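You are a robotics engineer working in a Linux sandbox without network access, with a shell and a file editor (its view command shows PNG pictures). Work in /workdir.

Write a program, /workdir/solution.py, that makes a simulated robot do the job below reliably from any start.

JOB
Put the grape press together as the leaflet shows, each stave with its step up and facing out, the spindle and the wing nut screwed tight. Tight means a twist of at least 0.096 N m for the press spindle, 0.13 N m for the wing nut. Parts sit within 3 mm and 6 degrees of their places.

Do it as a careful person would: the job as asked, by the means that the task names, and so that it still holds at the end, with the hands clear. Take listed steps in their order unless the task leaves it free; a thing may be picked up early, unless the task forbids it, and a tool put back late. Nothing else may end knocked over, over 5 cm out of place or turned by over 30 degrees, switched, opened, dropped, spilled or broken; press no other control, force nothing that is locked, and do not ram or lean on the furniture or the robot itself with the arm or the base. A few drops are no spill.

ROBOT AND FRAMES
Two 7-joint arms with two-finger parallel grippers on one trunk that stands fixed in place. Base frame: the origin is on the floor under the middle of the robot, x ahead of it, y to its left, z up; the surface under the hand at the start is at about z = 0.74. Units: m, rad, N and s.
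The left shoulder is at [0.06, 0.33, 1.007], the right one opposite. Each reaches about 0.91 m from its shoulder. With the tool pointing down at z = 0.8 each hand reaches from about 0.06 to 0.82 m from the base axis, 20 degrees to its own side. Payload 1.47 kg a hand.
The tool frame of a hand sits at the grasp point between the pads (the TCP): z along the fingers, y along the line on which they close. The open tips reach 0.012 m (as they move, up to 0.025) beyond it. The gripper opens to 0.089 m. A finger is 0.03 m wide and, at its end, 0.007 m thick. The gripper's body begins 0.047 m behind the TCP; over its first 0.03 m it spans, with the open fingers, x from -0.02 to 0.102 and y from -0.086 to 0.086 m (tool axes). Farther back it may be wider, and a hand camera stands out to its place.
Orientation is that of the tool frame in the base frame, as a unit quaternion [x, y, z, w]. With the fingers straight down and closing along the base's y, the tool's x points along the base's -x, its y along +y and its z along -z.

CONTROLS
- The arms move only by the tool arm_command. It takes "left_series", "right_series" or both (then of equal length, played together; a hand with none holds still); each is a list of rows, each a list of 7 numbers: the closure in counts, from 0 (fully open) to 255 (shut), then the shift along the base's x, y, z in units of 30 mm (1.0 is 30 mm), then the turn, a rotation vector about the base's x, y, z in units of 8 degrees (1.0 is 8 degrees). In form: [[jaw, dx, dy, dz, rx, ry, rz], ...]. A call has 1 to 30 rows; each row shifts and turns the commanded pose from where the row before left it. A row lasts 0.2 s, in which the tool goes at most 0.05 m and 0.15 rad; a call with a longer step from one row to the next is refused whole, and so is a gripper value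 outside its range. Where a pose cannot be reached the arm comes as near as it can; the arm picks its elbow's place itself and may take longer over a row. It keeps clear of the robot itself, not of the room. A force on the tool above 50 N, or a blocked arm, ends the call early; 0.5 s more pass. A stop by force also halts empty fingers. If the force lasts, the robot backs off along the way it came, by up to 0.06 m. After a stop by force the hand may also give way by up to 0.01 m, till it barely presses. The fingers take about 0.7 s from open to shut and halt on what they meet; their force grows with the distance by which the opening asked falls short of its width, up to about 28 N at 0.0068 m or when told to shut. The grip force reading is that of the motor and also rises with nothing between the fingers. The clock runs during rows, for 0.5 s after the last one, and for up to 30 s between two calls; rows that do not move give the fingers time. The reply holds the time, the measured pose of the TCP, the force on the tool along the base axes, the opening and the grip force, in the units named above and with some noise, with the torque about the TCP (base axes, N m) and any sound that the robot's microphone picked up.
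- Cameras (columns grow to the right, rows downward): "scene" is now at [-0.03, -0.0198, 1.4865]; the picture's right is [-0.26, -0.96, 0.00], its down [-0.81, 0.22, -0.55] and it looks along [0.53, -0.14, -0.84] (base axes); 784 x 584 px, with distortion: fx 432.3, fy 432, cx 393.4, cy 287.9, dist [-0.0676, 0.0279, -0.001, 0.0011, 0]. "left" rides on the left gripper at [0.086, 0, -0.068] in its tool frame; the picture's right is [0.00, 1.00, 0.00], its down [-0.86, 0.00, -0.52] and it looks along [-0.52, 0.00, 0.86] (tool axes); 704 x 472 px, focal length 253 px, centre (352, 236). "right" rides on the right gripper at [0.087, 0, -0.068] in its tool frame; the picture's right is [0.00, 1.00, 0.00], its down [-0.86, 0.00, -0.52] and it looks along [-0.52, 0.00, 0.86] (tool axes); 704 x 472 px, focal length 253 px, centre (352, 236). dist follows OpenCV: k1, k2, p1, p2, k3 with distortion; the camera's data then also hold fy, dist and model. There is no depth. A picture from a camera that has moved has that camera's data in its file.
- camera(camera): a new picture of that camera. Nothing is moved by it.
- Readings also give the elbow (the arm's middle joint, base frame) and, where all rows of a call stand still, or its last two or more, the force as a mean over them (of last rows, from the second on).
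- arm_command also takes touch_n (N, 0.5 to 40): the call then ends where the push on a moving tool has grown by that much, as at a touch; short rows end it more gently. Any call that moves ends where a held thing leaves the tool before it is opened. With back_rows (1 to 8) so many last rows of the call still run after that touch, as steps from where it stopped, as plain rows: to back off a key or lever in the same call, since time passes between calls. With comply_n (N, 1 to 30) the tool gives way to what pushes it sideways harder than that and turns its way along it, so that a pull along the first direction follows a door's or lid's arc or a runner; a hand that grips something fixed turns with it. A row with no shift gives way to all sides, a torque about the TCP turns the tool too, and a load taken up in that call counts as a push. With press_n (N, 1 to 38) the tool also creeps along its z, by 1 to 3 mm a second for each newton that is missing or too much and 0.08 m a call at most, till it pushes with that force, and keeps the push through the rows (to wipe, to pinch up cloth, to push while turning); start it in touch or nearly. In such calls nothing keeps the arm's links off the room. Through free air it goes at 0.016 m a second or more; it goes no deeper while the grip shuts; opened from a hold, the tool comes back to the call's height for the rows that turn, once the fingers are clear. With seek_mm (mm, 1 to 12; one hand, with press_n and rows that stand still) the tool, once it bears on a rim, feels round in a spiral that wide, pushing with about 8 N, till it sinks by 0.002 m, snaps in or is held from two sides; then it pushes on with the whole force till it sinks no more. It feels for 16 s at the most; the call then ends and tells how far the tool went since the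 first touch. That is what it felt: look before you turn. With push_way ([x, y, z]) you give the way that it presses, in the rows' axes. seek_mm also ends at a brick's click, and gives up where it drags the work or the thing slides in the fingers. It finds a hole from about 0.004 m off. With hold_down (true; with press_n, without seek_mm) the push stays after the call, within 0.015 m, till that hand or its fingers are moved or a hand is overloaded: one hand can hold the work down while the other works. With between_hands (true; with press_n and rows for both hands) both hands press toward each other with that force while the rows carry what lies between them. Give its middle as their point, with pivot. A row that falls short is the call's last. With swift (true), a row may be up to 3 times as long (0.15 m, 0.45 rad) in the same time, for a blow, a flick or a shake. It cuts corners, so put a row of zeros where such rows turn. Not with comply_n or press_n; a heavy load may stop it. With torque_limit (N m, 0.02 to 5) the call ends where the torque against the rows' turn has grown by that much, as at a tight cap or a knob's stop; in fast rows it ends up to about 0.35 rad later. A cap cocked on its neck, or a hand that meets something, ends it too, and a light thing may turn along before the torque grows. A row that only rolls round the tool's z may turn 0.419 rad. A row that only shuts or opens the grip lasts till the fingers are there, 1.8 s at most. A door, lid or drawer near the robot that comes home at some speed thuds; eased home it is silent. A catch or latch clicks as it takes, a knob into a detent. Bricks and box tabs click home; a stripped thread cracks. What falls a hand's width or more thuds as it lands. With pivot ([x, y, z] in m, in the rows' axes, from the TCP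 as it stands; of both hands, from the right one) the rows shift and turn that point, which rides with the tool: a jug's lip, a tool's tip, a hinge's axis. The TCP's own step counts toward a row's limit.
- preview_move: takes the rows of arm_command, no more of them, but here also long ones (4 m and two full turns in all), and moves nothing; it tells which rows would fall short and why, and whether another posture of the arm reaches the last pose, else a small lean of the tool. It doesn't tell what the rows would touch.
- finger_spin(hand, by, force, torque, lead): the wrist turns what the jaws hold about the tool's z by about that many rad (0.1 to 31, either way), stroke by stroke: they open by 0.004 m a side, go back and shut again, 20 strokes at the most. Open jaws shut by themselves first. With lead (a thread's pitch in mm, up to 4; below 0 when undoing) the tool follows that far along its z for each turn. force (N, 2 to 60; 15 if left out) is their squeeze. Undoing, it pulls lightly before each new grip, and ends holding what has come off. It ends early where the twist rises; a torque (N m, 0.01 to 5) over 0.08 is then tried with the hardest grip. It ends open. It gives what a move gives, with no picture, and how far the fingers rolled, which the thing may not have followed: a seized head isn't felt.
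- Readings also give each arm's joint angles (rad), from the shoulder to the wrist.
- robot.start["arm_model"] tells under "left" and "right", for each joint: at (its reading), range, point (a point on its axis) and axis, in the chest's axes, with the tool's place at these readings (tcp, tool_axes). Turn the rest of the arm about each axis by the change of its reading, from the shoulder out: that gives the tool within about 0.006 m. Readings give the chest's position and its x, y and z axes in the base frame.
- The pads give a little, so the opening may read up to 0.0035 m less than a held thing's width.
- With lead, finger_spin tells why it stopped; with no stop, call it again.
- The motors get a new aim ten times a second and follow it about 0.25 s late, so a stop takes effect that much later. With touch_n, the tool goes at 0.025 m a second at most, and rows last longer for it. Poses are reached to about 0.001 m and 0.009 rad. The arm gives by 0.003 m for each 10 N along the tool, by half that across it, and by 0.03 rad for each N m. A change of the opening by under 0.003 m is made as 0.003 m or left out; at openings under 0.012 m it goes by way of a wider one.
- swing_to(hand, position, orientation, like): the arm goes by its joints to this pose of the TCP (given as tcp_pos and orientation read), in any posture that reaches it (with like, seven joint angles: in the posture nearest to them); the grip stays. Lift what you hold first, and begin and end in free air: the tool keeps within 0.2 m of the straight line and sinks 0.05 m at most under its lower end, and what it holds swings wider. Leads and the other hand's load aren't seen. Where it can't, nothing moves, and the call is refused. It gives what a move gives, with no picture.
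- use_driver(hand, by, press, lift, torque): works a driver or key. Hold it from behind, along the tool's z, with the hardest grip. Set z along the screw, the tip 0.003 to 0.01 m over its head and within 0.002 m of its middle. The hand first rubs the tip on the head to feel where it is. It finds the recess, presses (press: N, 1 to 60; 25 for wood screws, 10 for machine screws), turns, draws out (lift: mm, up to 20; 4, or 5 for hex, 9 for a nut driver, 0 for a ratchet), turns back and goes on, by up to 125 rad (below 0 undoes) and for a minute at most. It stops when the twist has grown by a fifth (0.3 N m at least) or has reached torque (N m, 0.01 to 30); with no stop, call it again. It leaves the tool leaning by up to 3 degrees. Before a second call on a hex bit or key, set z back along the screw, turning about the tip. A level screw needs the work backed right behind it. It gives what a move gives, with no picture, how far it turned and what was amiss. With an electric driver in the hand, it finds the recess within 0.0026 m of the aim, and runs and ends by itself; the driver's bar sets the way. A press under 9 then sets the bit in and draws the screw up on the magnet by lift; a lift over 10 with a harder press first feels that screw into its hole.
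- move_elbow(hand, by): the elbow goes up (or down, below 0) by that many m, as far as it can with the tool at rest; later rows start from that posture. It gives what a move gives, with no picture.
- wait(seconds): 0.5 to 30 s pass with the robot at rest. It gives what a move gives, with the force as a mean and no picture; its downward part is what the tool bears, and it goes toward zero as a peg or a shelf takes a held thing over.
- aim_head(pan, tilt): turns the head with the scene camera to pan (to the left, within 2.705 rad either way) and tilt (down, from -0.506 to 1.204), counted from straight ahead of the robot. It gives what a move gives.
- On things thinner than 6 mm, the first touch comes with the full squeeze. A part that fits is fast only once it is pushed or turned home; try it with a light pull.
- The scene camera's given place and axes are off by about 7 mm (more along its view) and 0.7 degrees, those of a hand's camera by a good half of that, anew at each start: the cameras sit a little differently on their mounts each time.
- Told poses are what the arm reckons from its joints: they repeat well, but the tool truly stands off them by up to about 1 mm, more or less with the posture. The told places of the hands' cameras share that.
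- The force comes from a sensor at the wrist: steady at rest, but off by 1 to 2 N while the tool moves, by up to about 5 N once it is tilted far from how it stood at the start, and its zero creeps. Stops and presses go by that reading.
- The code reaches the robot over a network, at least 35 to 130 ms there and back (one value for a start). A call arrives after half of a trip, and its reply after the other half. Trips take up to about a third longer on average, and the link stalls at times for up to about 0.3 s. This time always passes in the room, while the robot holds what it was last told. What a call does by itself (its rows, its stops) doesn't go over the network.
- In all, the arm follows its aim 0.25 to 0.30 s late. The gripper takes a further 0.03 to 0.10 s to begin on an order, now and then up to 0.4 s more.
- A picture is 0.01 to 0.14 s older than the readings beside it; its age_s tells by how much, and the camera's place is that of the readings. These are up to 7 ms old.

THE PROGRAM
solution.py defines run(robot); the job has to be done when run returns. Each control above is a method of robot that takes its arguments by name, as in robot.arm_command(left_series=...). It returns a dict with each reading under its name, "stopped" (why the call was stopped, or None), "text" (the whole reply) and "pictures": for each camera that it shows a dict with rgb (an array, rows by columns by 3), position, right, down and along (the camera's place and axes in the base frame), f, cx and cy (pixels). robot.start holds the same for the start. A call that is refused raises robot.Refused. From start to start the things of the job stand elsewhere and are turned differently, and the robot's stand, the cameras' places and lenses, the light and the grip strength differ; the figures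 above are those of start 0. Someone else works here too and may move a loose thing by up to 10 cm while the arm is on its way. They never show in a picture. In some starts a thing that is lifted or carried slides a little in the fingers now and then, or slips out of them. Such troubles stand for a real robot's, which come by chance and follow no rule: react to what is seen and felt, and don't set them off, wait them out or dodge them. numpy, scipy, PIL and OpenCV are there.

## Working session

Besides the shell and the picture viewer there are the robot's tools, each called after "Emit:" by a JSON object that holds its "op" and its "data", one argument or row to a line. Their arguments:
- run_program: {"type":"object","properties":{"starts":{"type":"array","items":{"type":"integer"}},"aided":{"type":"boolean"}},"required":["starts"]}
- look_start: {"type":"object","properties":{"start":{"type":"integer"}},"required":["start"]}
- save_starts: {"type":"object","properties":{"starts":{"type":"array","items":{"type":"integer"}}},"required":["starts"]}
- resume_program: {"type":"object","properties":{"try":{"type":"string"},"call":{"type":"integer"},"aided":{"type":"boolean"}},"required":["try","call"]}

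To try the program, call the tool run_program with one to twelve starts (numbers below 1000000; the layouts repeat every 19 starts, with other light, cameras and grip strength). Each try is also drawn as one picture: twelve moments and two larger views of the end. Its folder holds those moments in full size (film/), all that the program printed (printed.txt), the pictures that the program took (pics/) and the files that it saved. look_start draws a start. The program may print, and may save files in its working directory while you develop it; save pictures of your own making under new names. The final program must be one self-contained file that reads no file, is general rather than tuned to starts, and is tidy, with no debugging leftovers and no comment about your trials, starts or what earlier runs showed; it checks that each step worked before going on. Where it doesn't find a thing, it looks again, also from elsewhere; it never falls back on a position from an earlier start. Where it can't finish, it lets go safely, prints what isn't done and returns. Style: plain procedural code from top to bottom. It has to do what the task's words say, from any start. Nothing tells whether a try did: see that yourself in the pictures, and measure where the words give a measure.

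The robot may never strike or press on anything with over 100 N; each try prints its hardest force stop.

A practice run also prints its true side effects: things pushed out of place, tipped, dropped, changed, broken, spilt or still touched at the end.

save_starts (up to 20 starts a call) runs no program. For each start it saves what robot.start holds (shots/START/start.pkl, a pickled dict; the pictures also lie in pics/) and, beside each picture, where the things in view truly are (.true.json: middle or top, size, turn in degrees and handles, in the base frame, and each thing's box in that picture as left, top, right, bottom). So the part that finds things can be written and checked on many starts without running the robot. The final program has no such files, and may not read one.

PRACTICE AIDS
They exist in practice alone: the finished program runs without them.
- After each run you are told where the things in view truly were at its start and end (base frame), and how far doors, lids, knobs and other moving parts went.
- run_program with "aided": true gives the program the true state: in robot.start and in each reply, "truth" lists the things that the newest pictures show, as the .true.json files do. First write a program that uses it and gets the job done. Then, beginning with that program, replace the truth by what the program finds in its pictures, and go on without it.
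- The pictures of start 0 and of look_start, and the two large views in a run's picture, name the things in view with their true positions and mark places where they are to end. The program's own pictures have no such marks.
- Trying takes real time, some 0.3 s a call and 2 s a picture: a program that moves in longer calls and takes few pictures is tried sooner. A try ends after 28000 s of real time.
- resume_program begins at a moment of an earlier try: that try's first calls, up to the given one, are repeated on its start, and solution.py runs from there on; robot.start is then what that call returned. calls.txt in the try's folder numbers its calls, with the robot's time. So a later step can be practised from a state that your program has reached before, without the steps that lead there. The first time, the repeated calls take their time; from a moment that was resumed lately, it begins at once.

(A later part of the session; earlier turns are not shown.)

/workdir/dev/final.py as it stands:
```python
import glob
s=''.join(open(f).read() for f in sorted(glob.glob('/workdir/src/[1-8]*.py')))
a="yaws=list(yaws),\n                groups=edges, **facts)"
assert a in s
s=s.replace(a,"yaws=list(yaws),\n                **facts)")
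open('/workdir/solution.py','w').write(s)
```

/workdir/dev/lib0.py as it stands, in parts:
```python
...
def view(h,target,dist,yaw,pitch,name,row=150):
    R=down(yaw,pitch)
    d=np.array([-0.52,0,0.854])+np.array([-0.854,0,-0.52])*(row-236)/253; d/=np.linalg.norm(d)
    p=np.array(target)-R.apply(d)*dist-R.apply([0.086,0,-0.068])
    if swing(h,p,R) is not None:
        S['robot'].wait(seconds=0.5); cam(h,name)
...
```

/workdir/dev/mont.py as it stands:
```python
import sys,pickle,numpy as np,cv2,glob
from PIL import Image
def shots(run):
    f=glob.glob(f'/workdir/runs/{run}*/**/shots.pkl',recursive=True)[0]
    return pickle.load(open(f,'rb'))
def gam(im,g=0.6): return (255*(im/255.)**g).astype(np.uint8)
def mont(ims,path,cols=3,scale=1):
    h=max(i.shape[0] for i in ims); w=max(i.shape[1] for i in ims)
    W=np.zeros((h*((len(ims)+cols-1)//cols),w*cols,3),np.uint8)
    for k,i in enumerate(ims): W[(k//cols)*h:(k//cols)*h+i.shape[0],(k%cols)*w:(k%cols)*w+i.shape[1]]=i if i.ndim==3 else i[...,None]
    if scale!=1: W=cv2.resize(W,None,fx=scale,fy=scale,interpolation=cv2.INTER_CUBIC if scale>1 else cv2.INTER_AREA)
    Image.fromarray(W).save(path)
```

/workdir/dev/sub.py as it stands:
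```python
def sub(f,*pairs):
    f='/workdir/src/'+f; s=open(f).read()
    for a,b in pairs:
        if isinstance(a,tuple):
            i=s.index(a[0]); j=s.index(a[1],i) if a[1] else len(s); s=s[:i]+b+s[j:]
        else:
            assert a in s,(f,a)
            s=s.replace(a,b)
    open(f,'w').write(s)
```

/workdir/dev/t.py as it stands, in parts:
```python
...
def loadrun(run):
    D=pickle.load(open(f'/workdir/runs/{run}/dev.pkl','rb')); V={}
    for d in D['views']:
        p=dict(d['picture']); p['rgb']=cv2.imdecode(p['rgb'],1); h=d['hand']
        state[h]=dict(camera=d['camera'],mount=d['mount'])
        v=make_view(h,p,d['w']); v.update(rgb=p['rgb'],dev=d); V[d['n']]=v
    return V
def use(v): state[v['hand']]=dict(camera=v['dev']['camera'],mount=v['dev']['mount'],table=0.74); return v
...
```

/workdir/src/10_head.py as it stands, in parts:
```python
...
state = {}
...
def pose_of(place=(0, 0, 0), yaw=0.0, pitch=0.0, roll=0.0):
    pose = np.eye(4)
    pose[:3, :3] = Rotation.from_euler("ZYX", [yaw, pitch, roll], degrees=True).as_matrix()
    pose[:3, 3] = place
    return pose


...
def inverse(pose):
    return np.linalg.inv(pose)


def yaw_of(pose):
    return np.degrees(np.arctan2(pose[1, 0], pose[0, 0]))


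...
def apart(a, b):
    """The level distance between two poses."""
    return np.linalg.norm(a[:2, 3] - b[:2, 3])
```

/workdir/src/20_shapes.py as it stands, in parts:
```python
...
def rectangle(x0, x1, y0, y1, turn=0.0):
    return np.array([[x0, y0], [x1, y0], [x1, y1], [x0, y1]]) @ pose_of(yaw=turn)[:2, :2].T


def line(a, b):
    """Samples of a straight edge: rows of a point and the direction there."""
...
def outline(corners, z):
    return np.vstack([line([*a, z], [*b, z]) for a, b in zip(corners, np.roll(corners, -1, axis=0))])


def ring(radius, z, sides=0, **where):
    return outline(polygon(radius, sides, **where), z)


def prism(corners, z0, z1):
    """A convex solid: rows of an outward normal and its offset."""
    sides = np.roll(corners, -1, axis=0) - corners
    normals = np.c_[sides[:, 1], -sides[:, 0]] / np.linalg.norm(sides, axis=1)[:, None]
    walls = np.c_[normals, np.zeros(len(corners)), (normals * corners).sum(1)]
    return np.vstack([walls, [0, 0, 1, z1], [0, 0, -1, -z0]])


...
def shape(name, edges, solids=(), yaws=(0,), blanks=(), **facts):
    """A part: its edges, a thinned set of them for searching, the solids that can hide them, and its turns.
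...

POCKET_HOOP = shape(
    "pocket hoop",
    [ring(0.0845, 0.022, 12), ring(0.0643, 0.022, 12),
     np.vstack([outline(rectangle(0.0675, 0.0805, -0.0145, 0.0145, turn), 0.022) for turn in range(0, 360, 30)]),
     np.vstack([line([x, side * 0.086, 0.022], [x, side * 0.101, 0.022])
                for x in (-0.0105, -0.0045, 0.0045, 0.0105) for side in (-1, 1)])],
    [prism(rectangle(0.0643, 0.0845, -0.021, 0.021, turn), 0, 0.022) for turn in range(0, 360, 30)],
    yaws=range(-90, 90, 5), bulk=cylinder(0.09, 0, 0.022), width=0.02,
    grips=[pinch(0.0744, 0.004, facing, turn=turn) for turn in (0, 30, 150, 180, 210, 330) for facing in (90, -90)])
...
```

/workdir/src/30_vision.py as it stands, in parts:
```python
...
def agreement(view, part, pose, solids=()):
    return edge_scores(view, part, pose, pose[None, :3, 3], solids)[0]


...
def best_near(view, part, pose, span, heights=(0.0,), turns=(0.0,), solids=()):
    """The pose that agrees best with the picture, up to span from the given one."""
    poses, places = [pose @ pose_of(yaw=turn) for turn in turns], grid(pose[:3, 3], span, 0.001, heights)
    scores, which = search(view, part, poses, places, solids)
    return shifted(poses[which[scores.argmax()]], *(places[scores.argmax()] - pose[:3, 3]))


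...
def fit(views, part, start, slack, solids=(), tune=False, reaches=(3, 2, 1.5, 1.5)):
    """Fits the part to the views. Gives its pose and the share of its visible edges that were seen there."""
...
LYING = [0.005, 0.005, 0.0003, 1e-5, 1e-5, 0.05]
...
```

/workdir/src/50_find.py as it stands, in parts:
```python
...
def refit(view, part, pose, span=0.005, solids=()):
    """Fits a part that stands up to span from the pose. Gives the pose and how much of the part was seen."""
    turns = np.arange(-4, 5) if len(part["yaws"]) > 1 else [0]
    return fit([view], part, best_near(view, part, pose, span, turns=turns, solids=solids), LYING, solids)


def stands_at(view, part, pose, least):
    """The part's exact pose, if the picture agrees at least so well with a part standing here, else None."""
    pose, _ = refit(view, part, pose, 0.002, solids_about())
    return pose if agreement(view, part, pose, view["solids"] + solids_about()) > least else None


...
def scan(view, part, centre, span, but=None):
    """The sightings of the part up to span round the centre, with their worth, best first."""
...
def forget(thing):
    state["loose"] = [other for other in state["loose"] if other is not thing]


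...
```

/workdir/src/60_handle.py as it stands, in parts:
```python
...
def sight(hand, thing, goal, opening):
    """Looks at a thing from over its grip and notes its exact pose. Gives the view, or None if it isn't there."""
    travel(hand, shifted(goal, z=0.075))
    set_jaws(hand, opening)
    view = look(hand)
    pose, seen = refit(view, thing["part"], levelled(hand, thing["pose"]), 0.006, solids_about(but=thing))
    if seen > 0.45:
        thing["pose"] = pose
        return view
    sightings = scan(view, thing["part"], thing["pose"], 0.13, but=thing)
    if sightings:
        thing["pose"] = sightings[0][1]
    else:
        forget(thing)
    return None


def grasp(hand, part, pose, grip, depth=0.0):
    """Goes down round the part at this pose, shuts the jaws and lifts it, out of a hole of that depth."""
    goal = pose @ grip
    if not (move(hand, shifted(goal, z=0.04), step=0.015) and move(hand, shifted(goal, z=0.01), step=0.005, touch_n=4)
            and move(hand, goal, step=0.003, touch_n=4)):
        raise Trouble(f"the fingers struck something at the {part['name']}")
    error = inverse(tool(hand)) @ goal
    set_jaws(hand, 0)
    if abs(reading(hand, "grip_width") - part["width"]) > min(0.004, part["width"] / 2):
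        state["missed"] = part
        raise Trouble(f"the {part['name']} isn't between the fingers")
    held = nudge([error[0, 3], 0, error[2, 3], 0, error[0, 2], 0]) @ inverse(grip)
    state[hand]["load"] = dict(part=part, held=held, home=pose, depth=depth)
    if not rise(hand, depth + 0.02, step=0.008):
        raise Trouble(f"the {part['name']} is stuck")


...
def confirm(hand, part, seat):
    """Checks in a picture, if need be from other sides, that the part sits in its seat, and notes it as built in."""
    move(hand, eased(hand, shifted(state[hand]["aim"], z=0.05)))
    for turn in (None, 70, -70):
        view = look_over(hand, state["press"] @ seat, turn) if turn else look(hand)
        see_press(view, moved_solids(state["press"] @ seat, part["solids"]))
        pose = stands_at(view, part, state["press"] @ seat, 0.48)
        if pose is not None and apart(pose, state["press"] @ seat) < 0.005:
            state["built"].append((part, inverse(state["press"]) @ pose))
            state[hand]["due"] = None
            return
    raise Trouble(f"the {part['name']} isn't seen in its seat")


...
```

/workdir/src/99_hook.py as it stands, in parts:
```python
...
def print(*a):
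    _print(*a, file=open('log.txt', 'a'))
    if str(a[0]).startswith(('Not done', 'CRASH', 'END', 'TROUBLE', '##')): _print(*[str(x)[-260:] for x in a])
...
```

```bash
cd /workdir; grep -n "STEP 02" -A75 runs/034_start9/log.txt | cut -c1-200 | awk '/STEP 03/{exit}1'; for f in runs/02[5-9]*/log.txt runs/03[014]*/log.txt; do awk -v f=$(echo $f | cut -d/ -f2) '/STEP 02/{s=1} s&&/grasp\/set_jaws/{printf "%s %s %s %s %s| ",f,$5,$6,$7,$NF; g=1} g&&/HELD pocket|slipped/{print $0; exit}' $f; done | cut -c1-150
```

```text
111:STEP 02 the pocket hoop  call 91 cpu 41
112- c92 165 r sight/travel [462.7 -40.5 941.4|165.1 t0.0] F[-0.2, -0.1, -0.1] T[0.02, -0.01, 0.01] w48.4 
113- c93 166 r travel/swing [422.1 -340.8 939.9|121.4 t0.1] F[-0.1, -0.3, -0.2] T[0.05, -0.01, 0.02] w48.4 
114- c94 169 r sight/travel [422.1 -340.0 844.4|121.4 t0.1] F[0.1, 0.1, -0.4] T[-0.02, 0.02, 0.01] w48.4 
115- c95 170 r sight/set_jaws [422.1 -340.0 844.3|121.4 t0.1] F[0.1, 0.1, -0.4] T[-0.01, 0.02, 0.01] w40.4 
116-   FIT v96 sight/refit pocket hoop [486.5 -300.7 740.5|1.4 t0.0] q0.87 moved [0.6 -0.5 0.0|-0.0 t0.0]
117- c97 172 r fetch/grasp [423.4 -339.2 808.9|121.4 t0.1] F[-0.2, -0.1, -0.3] T[0.0, -0.02, 0.01] w40.4 
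118- c98 175 r fetch/grasp [422.8 -339.1 779.5|121.4 t0.1] F[0.1, -0.4, -0.3] T[0.06, 0.01, 0.01] w40.4 
119- c99 176 r fetch/grasp [422.9 -339.4 769.0|121.4 t0.1] F[0.3, 0.0, -0.3] T[0.0, 0.04, 0.01] w40.4 
120- c100 178 r grasp/set_jaws [422.8 -339.4 769.1|121.4 t0.1] F[-0.2, 0.0, -0.4] T[-0.16, -0.06, 0.05] w20.0 
121- c101 180 r grasp/rise [422.6 -339.2 789.0|121.4 t0.0] F[0.2, 0.1, -3.3] T[-0.14, 0.23, 0.01] w20.0 
122- c102 181 r bring/travel [422.8 -338.8 901.8|121.4 t0.1] F[0.0, -0.2, -0.5] T[0.03, 0.0, 0.0] w0.0 ['stopped in row 5 (right hand): the held thing left the tool; the commanded pose is now the meas
123-TROUBLE c102 the pocket hoop slipped out of the fingers [422.8 -338.8 901.8|121.4 t0.1]
124- c103 182 r let_go/set_jaws [423.0 -338.7 902.0|121.4 t0.1] F[0.0, 0.0, -0.4] T[-0.01, -0.01, 0.01] w10.0 
125- c104 184 r let_go/rise [422.5 -338.7 926.6|121.4 t0.1] F[0.0, -0.4, -0.4] T[0.06, 0.01, 0.01] w10.0 
126:STEP 02 the pocket hoop  call 104 cpu 41
127- c105 185 r sight/travel [422.6 -338.9 939.6|121.4 t0.1] F[0.0, -0.1, -0.7] T[0.01, -0.01, 0.01] w10.0 
128- c106 186 r travel/swing [422.6 -338.9 939.4|121.4 t0.1] F[0.1, -0.1, -0.6] T[0.01, 0.01, 0.01] w10.0 
129- c107 189 r sight/travel [423.2 -339.5 844.4|121.4 t0.1] F[-0.2, -0.3, -0.4] T[0.05, -0.03, 0.0] w10.0 
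130- c108 190 r sight/set_jaws [423.2 -339.5 844.4|121.4 t0.1] F[-0.3, -0.3, -0.5] T[0.04, -0.04, 0.01] w40.0 
131-   FIT v109 sight/refit pocket hoop [490.0 -307.0 740.4|2.4 t0.0] q0.49 moved [-0.5 -0.3 -0.1|0.0 t0.0]
132- c110 192 r fetch/grasp [426.9 -347.5 809.7|122.3 t0.2] F[-0.2, -0.2, -0.3] T[0.02, -0.03, 0.01] w40.0 
133- c111 194 r fetch/grasp [427.0 -347.0 786.1|122.3 t0.2] F[-0.3, 0.5, 0.8] T[-0.05, -0.02, 0.0] w40.0 ['stopped in row 7 (right hand): TOUCH']
134-TROUBLE c111 the fingers struck something at the pocket hoop
135:STEP 02 the pocket hoop  call 111 cpu 42
136- c112 196 r sight/travel [427.3 -346.8 940.2|122.3 t0.2] F[0.0, -0.1, -0.3] T[0.01, 0.01, 0.01] w40.0 
137- c113 197 r travel/swing [427.3 -347.0 940.1|122.3 t0.2] F[0.0, -0.4, -0.2] T[0.04, 0.01, 0.01] w40.0 
138- c114 200 r sight/travel [427.2 -346.6 844.0|122.3 t0.2] F[0.0, -0.2, -0.4] T[0.03, 0.0, 0.0] w40.0 
139- c115 201 r sight/set_jaws [427.3 -346.6 844.1|122.3 t0.2] F[0.0, 0.0, -0.2] T[0.0, 0.01, 0.0] w40.0 
140-   FIT v116 sight/refit pocket hoop [489.8 -307.4 740.4|-1.3 t0.0] q0.44 moved [-0.2 -0.4 0.0|0.3 t0.0]
141-   FIT v116 candidates/refit pocket hoop [470.3 -307.6 740.3|31.6 t0.0] q0.88 moved [0.4 0.2 -0.1|-0.4 t0.0]
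142-   FIT v116 candidates/refit pocket hoop [447.9 -311.0 740.4|44.8 t0.0] q0.38 moved [-0.1 0.1 -0.0|-0.2 t0.0]
143-   FIT v116 candidates/refit pocket hoop [460.2 -291.3 740.8|29.0 t0.0] q0.44 moved [0.1 -0.4 0.4|0.0 t0.0]
144- c117 204 r sight/travel [426.4 -346.5 939.7|122.3 t0.2] F[0.2, 0.2, -0.3] T[-0.03, 0.02, 0.0] w40.0 
145- c118 204 r travel/swing [406.6 -347.0 939.9|121.7 t0.1] F[-0.4, 0.2, -0.4] T[-0.03, -0.04, 0.01] w40.0 
146- c119 207 r sight/travel [406.7 -346.7 843.8|121.7 t0.1] F[0.0, -0.3, -0.1] T[0.04, -0.01, 0.01] w40.0 
147- c120 208 r sight/set_jaws [406.8 -346.7 844.0|121.7 t0.1] F[0.2, -0.2, -0.2] T[0.03, 0.03, 0.01] w40.0 
148-   FIT v121 sight/refit pocket hoop [470.4 -307.6 740.2|31.6 t0.0] q0.89 moved [0.2 -0.1 -0.2|-0.0 t0.0]
149- c122 210 r fetch/grasp [406.6 -346.7 809.1|121.7 t0.1] F[-0.1, -0.3, 0.0] T[0.04, -0.01, 0.01] w40.0 
150- c123 212 r fetch/grasp [406.6 -346.9 779.0|121.7 t0.1] F[-0.1, -0.3, -0.1] T[0.04, -0.01, 0.0] w40.0 
151- c124 214 r fetch/grasp [406.9 -346.8 769.0|121.7 t0.1] F[0.0, -0.1, -0.3] T[0.01, -0.01, 0.01] w40.0 
152- c125 216 r grasp/set_jaws [406.8 -346.9 769.1|121.7 t0.1] F[-0.5, 0.0, 0.5] T[0.21, 0.08, 0.04] w20.0 
153- c126 218 r grasp/rise [407.1 -347.1 789.3|121.8 t0.2] F[-0.4, 0.1, -3.4] T[-0.15, 0.15, 0.0] w20.0 
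154- c127 220 r bring/travel [407.0 -346.0 948.5|121.7 t0.2] F[0.0, -0.1, -3.3] T[-0.11, 0.19, 0.0] w20.0 
155- c128 222 r travel/swing [388.0 -40.0 948.6|90.1 t0.5] F[0.1, 0.1, -3.7] T[-0.05, 0.23, -0.03] w20.0 
156- c129 224 r bring/travel [387.9 -40.7 868.3|89.8 t0.2] F[-0.2, -0.2, -3.5] T[0.02, 0.21, 0.01] w20.0 
157-  HELD pocket hoop [0.5 0.3 5.3] tilt 0.4
158-   FIT v130 bring/see_press press [461.9 -41.0 740.6|-0.1 t0.0] q0.83 moved [0.3 -0.2 0.2|-0.0 t0.0]
159- c131 228 r put_on/set_in [387.0 -41.5 851.6|89.8 t0.5] F[0.3, -0.5, -3.2] T[0.07, 0.28, 0.0] w20.0 
160- c132 230 r put_on/set_in [387.0 -41.5 851.6|89.8 t0.5] F[0.2, -0.5, -3.2] T[0.07, 0.27, 0.0] w20.0 
161- c133 234 r sink/rise [387.0 -42.1 836.0|89.8 t0.5] F[-0.2, 0.2, -3.5] T[0.03, 0.22, 0.03] w20.0 
162- c134 238 r sink/rise [387.0 -41.5 813.6|89.8 t0.8] F[-0.4, -0.4, 1.7] T[0.03, -0.11, 0.01] w20.0 
163-  SET pocket hoop right calls 4 off [-0.2  0.  -0.7]
164- c135 240 r let_go/set_jaws [386.2 -41.8 813.5|89.8 t0.8] F[-0.2, -0.4, -0.1] T[0.06, -0.03, 0.0] w29.6 
165- c136 242 r let_go/rise [386.6 -41.6 837.1|89.4 t0.2] F[0.1, 0.2, -0.2] T[-0.03, 0.01, 0.0] w29.6 
166- c137 243 r put_on/confirm [387.5 -41.4 886.9|89.4 t0.2] F[-0.3, 0.0, -0.5] T[0.0, -0.04, 0.01] w29.6 
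167-   FIT v138 confirm/see_press press [462.1 -40.8 740.8|-0.1 t0.0] q0.85 moved [0.2 0.2 0.4|-0.0 t0.0]
168-   FIT v138 stands_at/refit pocket hoop [460.8 -41.7 780.8|-0.1 t0.0] q0.91 moved [-0.3 0.1 -0.0|0.0 t0.0]
025_start100 [430.6 -427.9 769.6|120.3 w20.0|   HELD pocket hoop [ 0.4 -0.1  0.1] tilt 0.7
025_start101 [517.7 -314.0 768.5|90.5 w20.0|   HELD pocket hoop [ 0.7 -1.   1.6] tilt 0.9
025_start102 [530.4 -361.9 767.9|119.9 w20.0|   HELD pocket hoop [ 1.  -0.5  0. ] tilt 0.3
025_start103 [470.2 -312.7 769.3|122.4 w20.0|   HELD pocket hoop [-0.1  0.1  0.5] tilt 0.4
025_start104 [422.4 -338.6 768.7|121.3 w20.1|   HELD pocket hoop [0.1 0.7 0.7] tilt 0.2
025_start105 [521.5 -347.5 768.7|118.9 w20.0|   HELD pocket hoop [0.2 0.2 0.4] tilt 0.0
025_start106 [468.9 -331.8 769.3|117.1 w20.0|   HELD pocket hoop [ 0.8 -0.9  1.8] tilt 1.3
025_start107 [520.4 -335.2 769.0|122.0 w20.1|   HELD pocket hoop [-0.2 -0.2  0.2] tilt 0.0
025_start108 [466.4 -348.0 769.3|88.1 w20.1|   HELD pocket hoop [ 0.6 -0.6  1.1] tilt 0.4
025_start109 [430.8 -377.6 769.0|120.1 w20.0|   HELD pocket hoop [-0.1  0.2  0.7] tilt 0.2
025_start112 [431.1 -277.1 769.7|119.9 w20.0|   HELD pocket hoop [-1.3  0.1  0.2] tilt 0.1
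025_start114 [482.3 -477.5 769.4|120.3 w20.2|   HELD pocket hoop [-0.1  0.4  0.2] tilt 0.8
027_start120 [518.2 -313.8 769.2|90.4 w19.9|   HELD pocket hoop [-0.6  0.3  0.3] tilt 0.1
027_start121 [529.4 -362.3 770.0|119.6 w20.0|   HELD pocket hoop [ 0.2 -0.5  0.2] tilt 0.1
027_start122 [470.1 -312.6 768.0|122.3 w20.0|   HELD pocket hoop [-0.4  0.3 -0.2] tilt 0.0
027_start123 [422.4 -338.8 769.7|121.2 w19.8|   HELD pocket hoop [ 0.2 -0.1  0.5] tilt 0.2
027_start124 [523.0 -348.4 768.9|118.8 w20.0|   HELD pocket hoop [-0.2  0.2 -0.2] tilt 0.1
027_start125 [468.2 -331.5 768.2|117.5 w20.0|   HELD pocket hoop [-0.5  0.  -0.5] tilt 0.4
027_start126 [520.1 -334.9 768.8|122.0 w19.9|   HELD pocket hoop [-0.3  0.5 -0.4] tilt 0.1
027_start127 [466.0 -346.6 768.7|88.1 w20.0|   HELD pocket hoop [-0.9 -0.  -0.4] tilt 0.1
027_start128 [430.1 -377.9 768.7|120.3 w20.1|   HELD pocket hoop [ 0.8 -0.5 -0. ] tilt 0.2
027_start129 [480.1 -427.6 769.0|120.0 w20.0|   HELD pocket hoop [ 0.3 -0.1  0.6] tilt 0.2
027_start130 [578.5 -321.3 768.6|123.1 w19.9|   HELD pocket hoop [ 0.4 -0.5  0.3] tilt 0.3
027_start131 [430.7 -278.3 769.6|120.2 w19.9|   HELD pocket hoop [ 0.4 -0.4  0.1] tilt 0.1
029_start121 [529.5 -362.1 769.7|119.7 w20.0|   HELD pocket hoop [ 0.3 -0.5  0.1] tilt 0.1
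029_start122 [470.2 -311.9 768.0|122.2 w20.0|   HELD pocket hoop [-0.3  0.6 -0.2] tilt 0.1
029_start123 [422.0 -338.9 769.0|121.4 w19.8|   HELD pocket hoop [ 0.1 -0.1  0.5] tilt 0.3
030_start133 [482.0 -476.6 769.1|120.2 w20.0|   HELD pocket hoop [-0.1  0.1  1.4] tilt 0.4
030_start134 [430.5 -427.6 769.8|120.1 w20.1|   HELD pocket hoop [ 0.2 -0.1  0.4] tilt 0.3
030_start135 [571.4 -437.6 769.4|122.5 w20.0|   HELD pocket hoop [ 0.6 -0.8  0.9] tilt 0.3
030_start136 [470.3 -323.7 768.4|118.7 w20.0|   HELD pocket hoop [-0.1 -0.   0.1] tilt 0.1
030_start137 [427.4 -426.5 768.7|118.8 w20.1| TROUBLE c120 the pocket hoop slipped out of the fingers [426.7 -426.0 921.9|118.7 t0.1]
030_start138 [431.1 -427.0 769.2|119.7 w19.9|   HELD pocket hoop [-0.5  0.3 -0.4] tilt 0.1
030_start140 [530.1 -361.2 769.6|119.7 w20.0|   HELD pocket hoop [ 0.3 -0.2  1.6] tilt 0.6
030_start142 [422.9 -338.3 769.8|121.4 w20.0|   HELD pocket hoop [-0.1 -0.3  0.6] tilt 0.1
030_start143 [521.7 -349.3 769.3|119.1 w20.0|   HELD pocket hoop [ 0.8 -0.9  0.3] tilt 0.3
030_start147 [431.3 -377.6 768.5|120.2 w19.9|   HELD pocket hoop [ 0.1 -0.3  0.6] tilt 0.1
030_start150 [430.4 -276.5 769.5|120.3 w19.9|   HELD pocket hoop [ 0.3 -1.2  1.5] tilt 0.6
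030_start151 [525.1 -312.0 769.8|119.2 w20.0|   HELD pocket hoop [-0.8 -0.1  0.1] tilt 0.2
031_start152 [480.8 -477.4 769.6|120.1 w20.0|   HELD pocket hoop [0.6 0.3 0.8] tilt 0.2
031_start153 [430.7 -426.8 769.2|120.3 w20.1|   HELD pocket hoop [-0.2  0.2  0.3] tilt 0.3
031_start154 [572.0 -437.4 768.8|122.3 w19.9|   HELD pocket hoop [-0.  -0.7  2. ] tilt 1.6
031_start155 [471.3 -324.4 768.7|118.7 w20.1|   HELD pocket hoop [-0.1  0.3  0.3] tilt 0.1
031_start156 [428.6 -426.6 768.8|118.7 w20.0|   HELD pocket hoop [ 0.3 -0.8  1.1] tilt 0.2
031_start157 [431.2 -428.6 769.1|120.3 w20.0|   HELD pocket hoop [ 0.2 -0.5  0.3] tilt 0.3
031_start158 [518.1 -314.4 768.5|90.5 w20.0|   HELD pocket hoop [-0.7  0.3  0.2] tilt 0.3
031_start159 [530.2 -362.0 768.9|120.0 w20.0|   HELD pocket hoop [-0.4 -0.1  0.3] tilt 0.4
031_start160 [469.8 -312.6 768.5|122.4 w20.0|   HELD pocket hoop [ 0.5 -0.6 -0.1] tilt 0.2
031_start161 [422.9 -339.7 769.9|121.3 w20.0| TROUBLE c102 the pocket hoop slipped out of the fingers [423.0 -339.5 888.4|121.3 t0.1]
031_start162 [521.7 -347.5 768.6|118.9 w20.0|   HELD pocket hoop [-0.5  0.4  0. ] tilt 0.1
031_start163 [470.0 -330.2 769.2|117.3 w20.2|   HELD pocket hoop [-0.9  0.1  0.2] tilt 0.0
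034_start0 [481.7 -478.0 768.7|120.3 w19.9|   HELD pocket hoop [-0.3  0.  -0. ] tilt 0.1
034_start12 [521.6 -335.1 770.3|122.4 w20.0|   HELD pocket hoop [ 0.5 -0.2  5.3] tilt 0.6
034_start2 [572.5 -437.3 767.6|122.3 w20.1|   HELD pocket hoop [ 0.1  0.6 -0.8] tilt 0.2
034_start3 [471.7 -324.1 769.2|118.5 w19.9|   HELD pocket hoop [ 0.  -0.   0.3] tilt 0.1
034_start7 [530.0 -361.3 768.6|119.7 w20.1|   HELD pocket hoop [-0.1  0.5  0.5] tilt 0.1
034_start9 [422.8 -339.4 769.1|121.4 w20.0| TROUBLE c102 the pocket hoop slipped out of the fingers [422.8 -338.8 901.8|121.4 t0.1]
```

```bash
cd /workdir; grep -h "sight/refit" runs/02[257]*/log.txt runs/03[014]*/log.txt | sed -E 's/.*sight\/refit (.*) \[.*\] q([0-9.]+) moved.*/\1;\2/' | python3 -c "
import sys,collections
D=collections.defaultdict(list)
for l in sys.stdin:
    n,q=l.strip().rsplit(';',1); D[n].append(float(q))
for n,v in D.items(): v.sort(); print(n,len(v),v[:14],v[len(v)//2])
"
cat > dev/t39.py <<'E'
exec(open('/workdir/dev/t.py').read())
import os
EARS=shape('ears',[np.vstack([line([x, side * 0.086, 0.022], [x, side * 0.101, 0.022]) for x in (-0.0105, -0.0045, 0.0045, 0.0105)]) for side in (-1, 1)],POCKET_HOOP['solids'])
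R={}
for run in sorted(os.path.basename(p) for p in glob.glob('/workdir/runs/03[014]_*')+glob.glob('/workdir/runs/027_*')):
    V=loadrun(run)
    for n,v in V.items():
        for name,p,q,who in v['dev']['fits']:
            if name=='pocket hoop' and q>0.6:
                use(v); s=[agreement(v,EARS,p@pose_of(yaw=t),v['solids']) for t in range(0,180,30)]
                R.setdefault(who,[]).append((round(float(s[0]-max(s[1:])),2),round(float(s[0]),2),run,n,q,np.round(s,2)))
for who,r in R.items():
    r.sort(key=lambda x:x[0]); print(who,len(r),'median',r[len(r)//2][:2])
    for x in r[:6]: print('   ',x)
E
python3 dev/t39.py
```

```text
drain disc 82 [0.11, 0.13, 0.13, 0.14, 0.15, 0.16, 0.21, 0.59, 0.59, 0.67, 0.68, 0.68, 0.69, 0.71] 0.85
pocket hoop 74 [0.14, 0.3, 0.44, 0.48, 0.49, 0.73, 0.75, 0.77, 0.78, 0.78, 0.78, 0.79, 0.8, 0.8] 0.91
stave rack 717 [0.77, 0.77, 0.79, 0.79, 0.81, 0.81, 0.81, 0.82, 0.82, 0.82, 0.82, 0.82, 0.82, 0.83] 0.92
top hoop 66 [0.03, 0.03, 0.1, 0.57, 0.6, 0.63, 0.63, 0.65, 0.65, 0.66, 0.66, 0.66, 0.66, 0.67] 0.75
spindle's stand 99 [0.58, 0.71, 0.71, 0.75, 0.77, 0.81, 0.81, 0.82, 0.82, 0.83, 0.84, 0.84, 0.84, 0.84] 0.92
pressing plate 60 [0.11, 0.11, 0.13, 0.5, 0.72, 0.79, 0.8, 0.81, 0.81, 0.82, 0.83, 0.83, 0.83, 0.83] 0.86
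block 119 [0.01, 0.08, 0.08, 0.09, 0.11, 0.12, 0.45, 0.68, 0.68, 0.68, 0.69, 0.7, 0.7, 0.76] 0.89
wing nut 59 [0.0, 0.01, 0.71, 0.72, 0.74, 0.75, 0.75, 0.77, 0.77, 0.77, 0.78, 0.79, 0.79, 0.8] 0.84
fallen spindle 25 [0.62, 0.66, 0.72, 0.73, 0.73, 0.74, 0.75, 0.77, 0.78, 0.79, 0.8, 0.82, 0.83, 0.84] 0.83
scan/refit 40 median (0.97, 0.74)
    (0.64, 0.61, '030_start137', 126, 0.9302587176602924, array([ 0.61, -0.04, -0.03, -0.08, -0.09, -0.13], dtype=float32))
    (0.72, 0.65, '027_start123', 67, 0.9482071713147411, array([ 0.65, -0.42, -0.07, -0.2 , -0.33, -0.5 ], dtype=float32))
    (0.73, 0.58, '031_start152', 64, 0.8615537848605578, array([ 0.58, -0.56, -0.15, -0.49, -0.34, -0.54], dtype=float32))
    (0.81, 0.62, '030_start133', 64, 0.9223107569721115, array([ 0.62, -0.5 , -0.19, -0.41, -0.32, -0.5 ], dtype=float32))
    (0.83, 0.5, '027_start128', 64, 0.7081673306772909, array([ 0.5 , -0.58, -0.35, -0.57, -0.33, -0.53], dtype=float32))
    (0.84, 0.86, '027_start125', 64, 0.8555776892430279, array([ 0.86,  0.02, -0.15, -0.29, -0.33, -0.26], dtype=float32))
sight/refit 44 median (0.69, 0.64)
    (-0.46, 0.06, '034_start9', 121, 0.8942992874109263, array([ 0.06, -0.12, -0.26, -0.01, -0.01,  0.51], dtype=float32))
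    (0.54, 0.61, '034_start9', 96, 0.8745644599303136, array([ 0.61, -0.02, -0.22, -0.35,  0.07, -0.05], dtype=float32))
    (0.58, 0.63, '031_start159', 108, 0.923699421965318, array([ 0.63, -0.13, -0.31, -0.26,  0.01,  0.06], dtype=float32))
    (0.59, 0.61, '031_start157', 90, 0.9125874125874126, array([ 0.61, -0.18, -0.28, -0.33,  0.02, -0.11], dtype=float32))
    (0.61, 0.63, '027_start123', 108, 0.9188876013904983, array([ 0.63, -0.13, -0.29, -0.35, -0.04,  0.02], dtype=float32))
    (0.61, 0.61, '030_start150', 102, 0.872, array([ 0.61, -0.18, -0.37, -0.4 , -0.  , -0.11], dtype=float32))
stands_at/refit 42 median (0.78, 0.66)
    (-0.85, -0.07, '034_start9', 138, 0.9110320284697508, array([-0.07, -0.27, -0.18, -0.06, -0.05,  0.79], dtype=float32))
    (0.61, 0.5, '030_start147', 122, 0.7696759259259259, array([ 0.5 , -0.16, -0.46, -0.31, -0.22, -0.11], dtype=float32))
    (0.62, 0.54, '030_start150', 119, 0.931554524361949, array([ 0.54, -0.14, -0.4 , -0.29, -0.14, -0.08], dtype=float32))
    (0.65, 0.56, '031_start154', 149, 0.6923976608187135, array([ 0.56, -0.13, -0.44, -0.32, -0.23, -0.09], dtype=float32))
    (0.66, 0.55, '031_start160', 113, 0.9358974358974359, array([ 0.55, -0.1 , -0.39, -0.26, -0.21, -0.14], dtype=float32))
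    (0.7, 0.57, '031_start156', 113, 0.7767441860465116, array([ 0.57, -0.15, -0.42, -0.32, -0.25, -0.14], dtype=float32))
candidates/refit 7 median (0.96, 0.71)
    (-0.62, -0.06, '034_start9', 116, 0.8781902552204176, array([-0.06, -0.06, -0.14,  0.01, -0.01,  0.56], dtype=float32))
    (0.75, 0.73, '034_start0', 64, 0.9641434262948207, array([ 0.73, -0.25, -0.02, -0.52, -0.24, -0.47], dtype=float32))
    (0.8, 0.62, '034_start9', 67, 0.9292828685258964, array([ 0.62, -0.23, -0.18, -0.23, -0.36, -0.44], dtype=float32))
    (0.96, 0.71, '034_start7', 67, 0.9571713147410359, array([ 0.71, -0.45, -0.25, -0.42, -0.28, -0.44], dtype=float32))
    (0.99, 0.61, '034_start12', 64, 0.9472111553784861, array([ 0.61, -0.59, -0.38, -0.38, -0.39, -0.55], dtype=float32))
    (1.02, 0.63, '034_start2', 67, 0.7888446215139442, array([ 0.63, -0.62, -0.51, -0.39, -0.55, -0.55], dtype=float32))
```

```bash
cd /workdir; cat > /tmp/e.py <<'E'
exec(open('/workdir/dev/sub.py').read())
sub('20_shapes.py',
(('POCKET_HOOP = shape(','    yaws=range(-90, 90, 5)'),'''HOOP_WALL = [prism(rectangle(0.0643, 0.0845, -0.021, 0.021, turn), 0, 0.022) for turn in range(0, 360, 30)]
EARS = shape(
    "ears",
    [np.vstack([line([x, side * 0.086, 0.022], [x, side * 0.101, 0.022]) for x in (-0.0105, -0.0045, 0.0045, 0.0105)])
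     for side in (-1, 1)], HOOP_WALL)
POCKET_HOOP = shape(
    "pocket hoop",
    [ring(0.0845, 0.022, 12), ring(0.0643, 0.022, 12), EARS["edges"],
     np.vstack([outline(rectangle(0.0675, 0.0805, -0.0145, 0.0145, turn), 0.022) for turn in range(0, 360, 30)])],
    HOOP_WALL,
'''))
sub('50_find.py',
('''    return fit([view], part, best_near(view, part, pose, span, turns=turns, solids=solids), LYING, solids)
''','''    pose, seen = fit([view], part, best_near(view, part, pose, span, turns=turns, solids=solids), LYING, solids)
    if part is POCKET_HOOP:
        pose = max((pose @ pose_of(yaw=turn) for turn in range(-60, 91, 30)),
                   key=lambda turned: agreement(view, EARS, turned, view["solids"]))
    return pose, seen
'''))
sub('60_handle.py',
(('''    if seen > 0.45:
        thing["pose"] = pose''','def grasp('),'''    sightings = scan(view, thing["part"], thing["pose"], 0.13, but=thing) if seen < 0.55 else []
    if sightings:
        thing["pose"] = sightings[0][1]
    elif seen > 0.45:
        thing["pose"] = pose
        return view
    else:
        forget(thing)
    return None


'''),
('''        pose = stands_at(view, part, state["press"] @ seat, 0.48)
        if pose is not None and apart(pose, state["press"] @ seat) < 0.005:
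''','''        wanted = state["press"] @ seat
        pose = stands_at(view, part, wanted, 0.48)
        if pose is not None and apart(pose, wanted) < 0.005 and abs(yaw_of(inverse(wanted) @ pose)) < 15:
'''))
E
python3 /tmp/e.py; python3 - <<'E'
import cv2,glob,numpy as np
ims=[]
for r in (0,2,7,9):
    f=sorted(glob.glob(f'/workdir/runs/034_start{r}/pics/*scene*.png'))
    im=cv2.imread(f[-1]); im=(255*(im/255.)**0.7).astype('uint8'); ims.append(im[80:500,100:760])
cv2.imwrite('/workdir/pics/m.png',np.vstack([np.hstack(ims[:2]),np.hstack(ims[2:])]))
E
grep -h "stands_at/refit" runs/03[01]*/log.txt | sed -E 's/.*refit (.*) \[.*moved \[.*\|(.*) t.*/\1 \2/' | awk '{a=$NF<0?-$NF:$NF; if(a>m[$1])m[$1]=a} END{for(k in m)print k,m[k]}'
```

```text
drain 3.2
block 3.1
pocket 0.3
top 2.2
stave 4.7
pressing 4.4
```

View /workdir/pics/m.png

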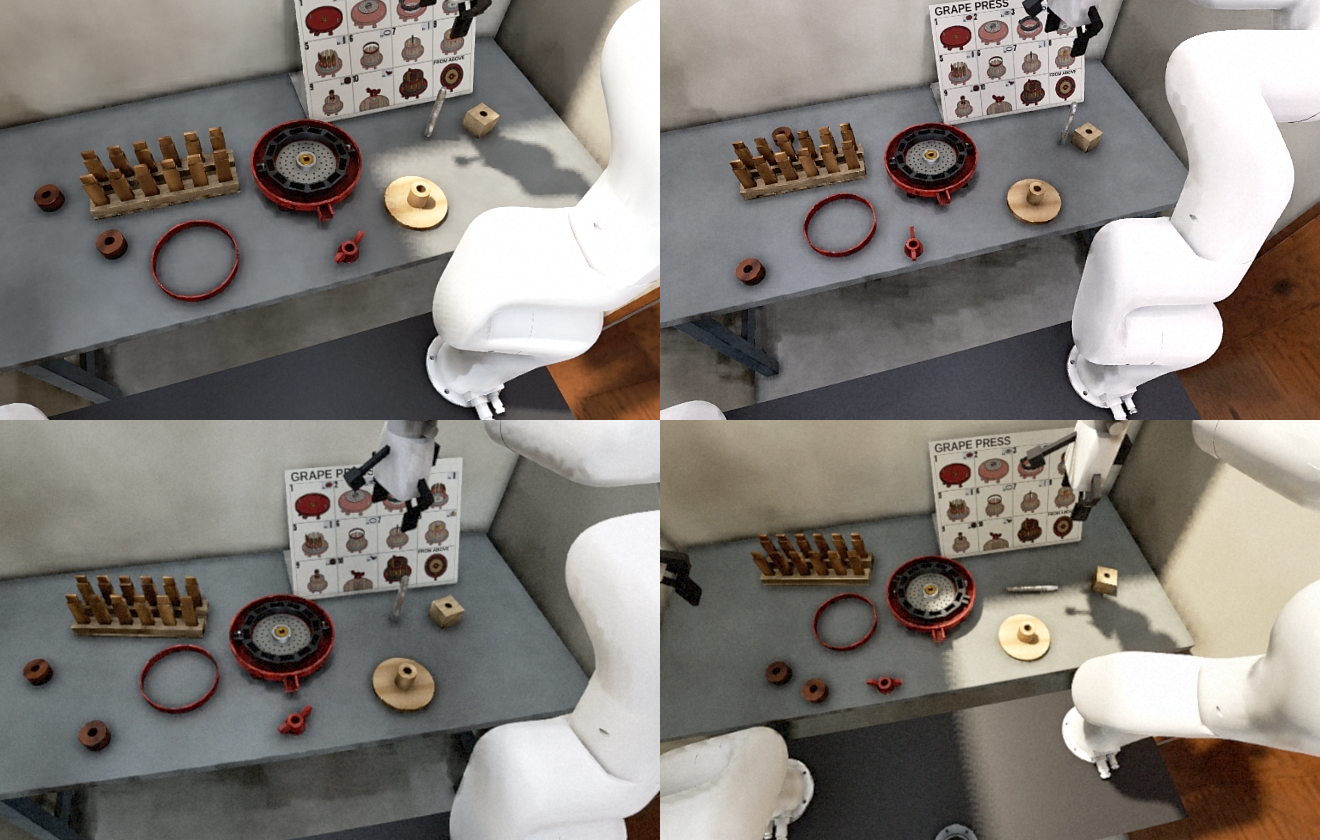

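```bash
cd /workdir; ls; ls src dev runs | head -150; wc -l src/*.py; cat build.sh
```

```text
build.sh
dev
old
pics
runs
shots
solution.py
src
start0
dev:
ba.py
cal.pkl
cam.py
e1.py
e10.py
e11.py
e2.py
e3.py
e4.py
e5.py
e6.py
e7.py
e8.py
e9.py
ends.py
final.py
found.pkl
lib0.py
m0.pkl
meas.py
mont.py
rack.pkl
resume.py
sub.py
t.py
t1.py
t10.py
t11.py
t12.py
t13.py
t14.py
t15.py
t16.py
t17.py
t18.py
t19.py
t2.py
t20.py
t21.py
t22.py
t23.py
t24.py
t25.py
t26.py
t27.py
t28.py
t29.py
t3.py
t30.py
t31.py
t32.py
t33.py
t34.py
t35.py
t36.py
t37.py
t38.py
t39.py
t4.py
t5.py
t6.py
t7.py
t8.py
t9.py
x1.py
x_drop1.py
x_drop2.py
x_fall1.py
x_fall2.py
x_plate.py
x_plate2.py
x_swing.py

runs:
002_start0
003_start0
004_start0
005_start0
006_start0
007_start0
008_start0
009_start0
010_start0
011_start0
012_start0
013_start19
013_start21
014_start0
014_start26
014_start30
014_start35
014_start41
014_start9
015_start19
015_start21
016_start0
016_start19
016_start21
017_start0
017_start19
017_start21
018_start0
019_start0
019_start9
020_start21
020_start57
020_start66
021_start77
021_start78
021_start79
021_start80
021_start81
021_start82
021_start83
021_start84
021_start86
021_start87
022_start19
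022_start21
022_start76
022_start85
022_start88
022_start89
022_start90
022_start91
022_start92
022_start93
022_start94
022_start97
023_start76
024_start89
025_start100
025_start101
025_start102
025_start103
025_start104
025_start105
025_start106
025_start107
025_start108
025_start109
025_start112
025_start114
026_start102
027_start120
027_start121
027_start122
027_start123
027_start124
   81 src/10_head.py
  178 src/20_shapes.py
  182 src/30_vision.py
  179 src/40_motion.py
  164 src/50_find.py
  252 src/60_handle.py
  253 src/70_job.py
  101 src/99_hook.py
 1390 total
#!/bin/bash
# build.sh dev|final
cd /workdir
if [ "$1" = final ]; then python3 dev/final.py; else cat src/*.py > solution.py; fi
python3 -c "import ast;ast.parse(open('/workdir/solution.py').read())" && wc -l solution.py
```

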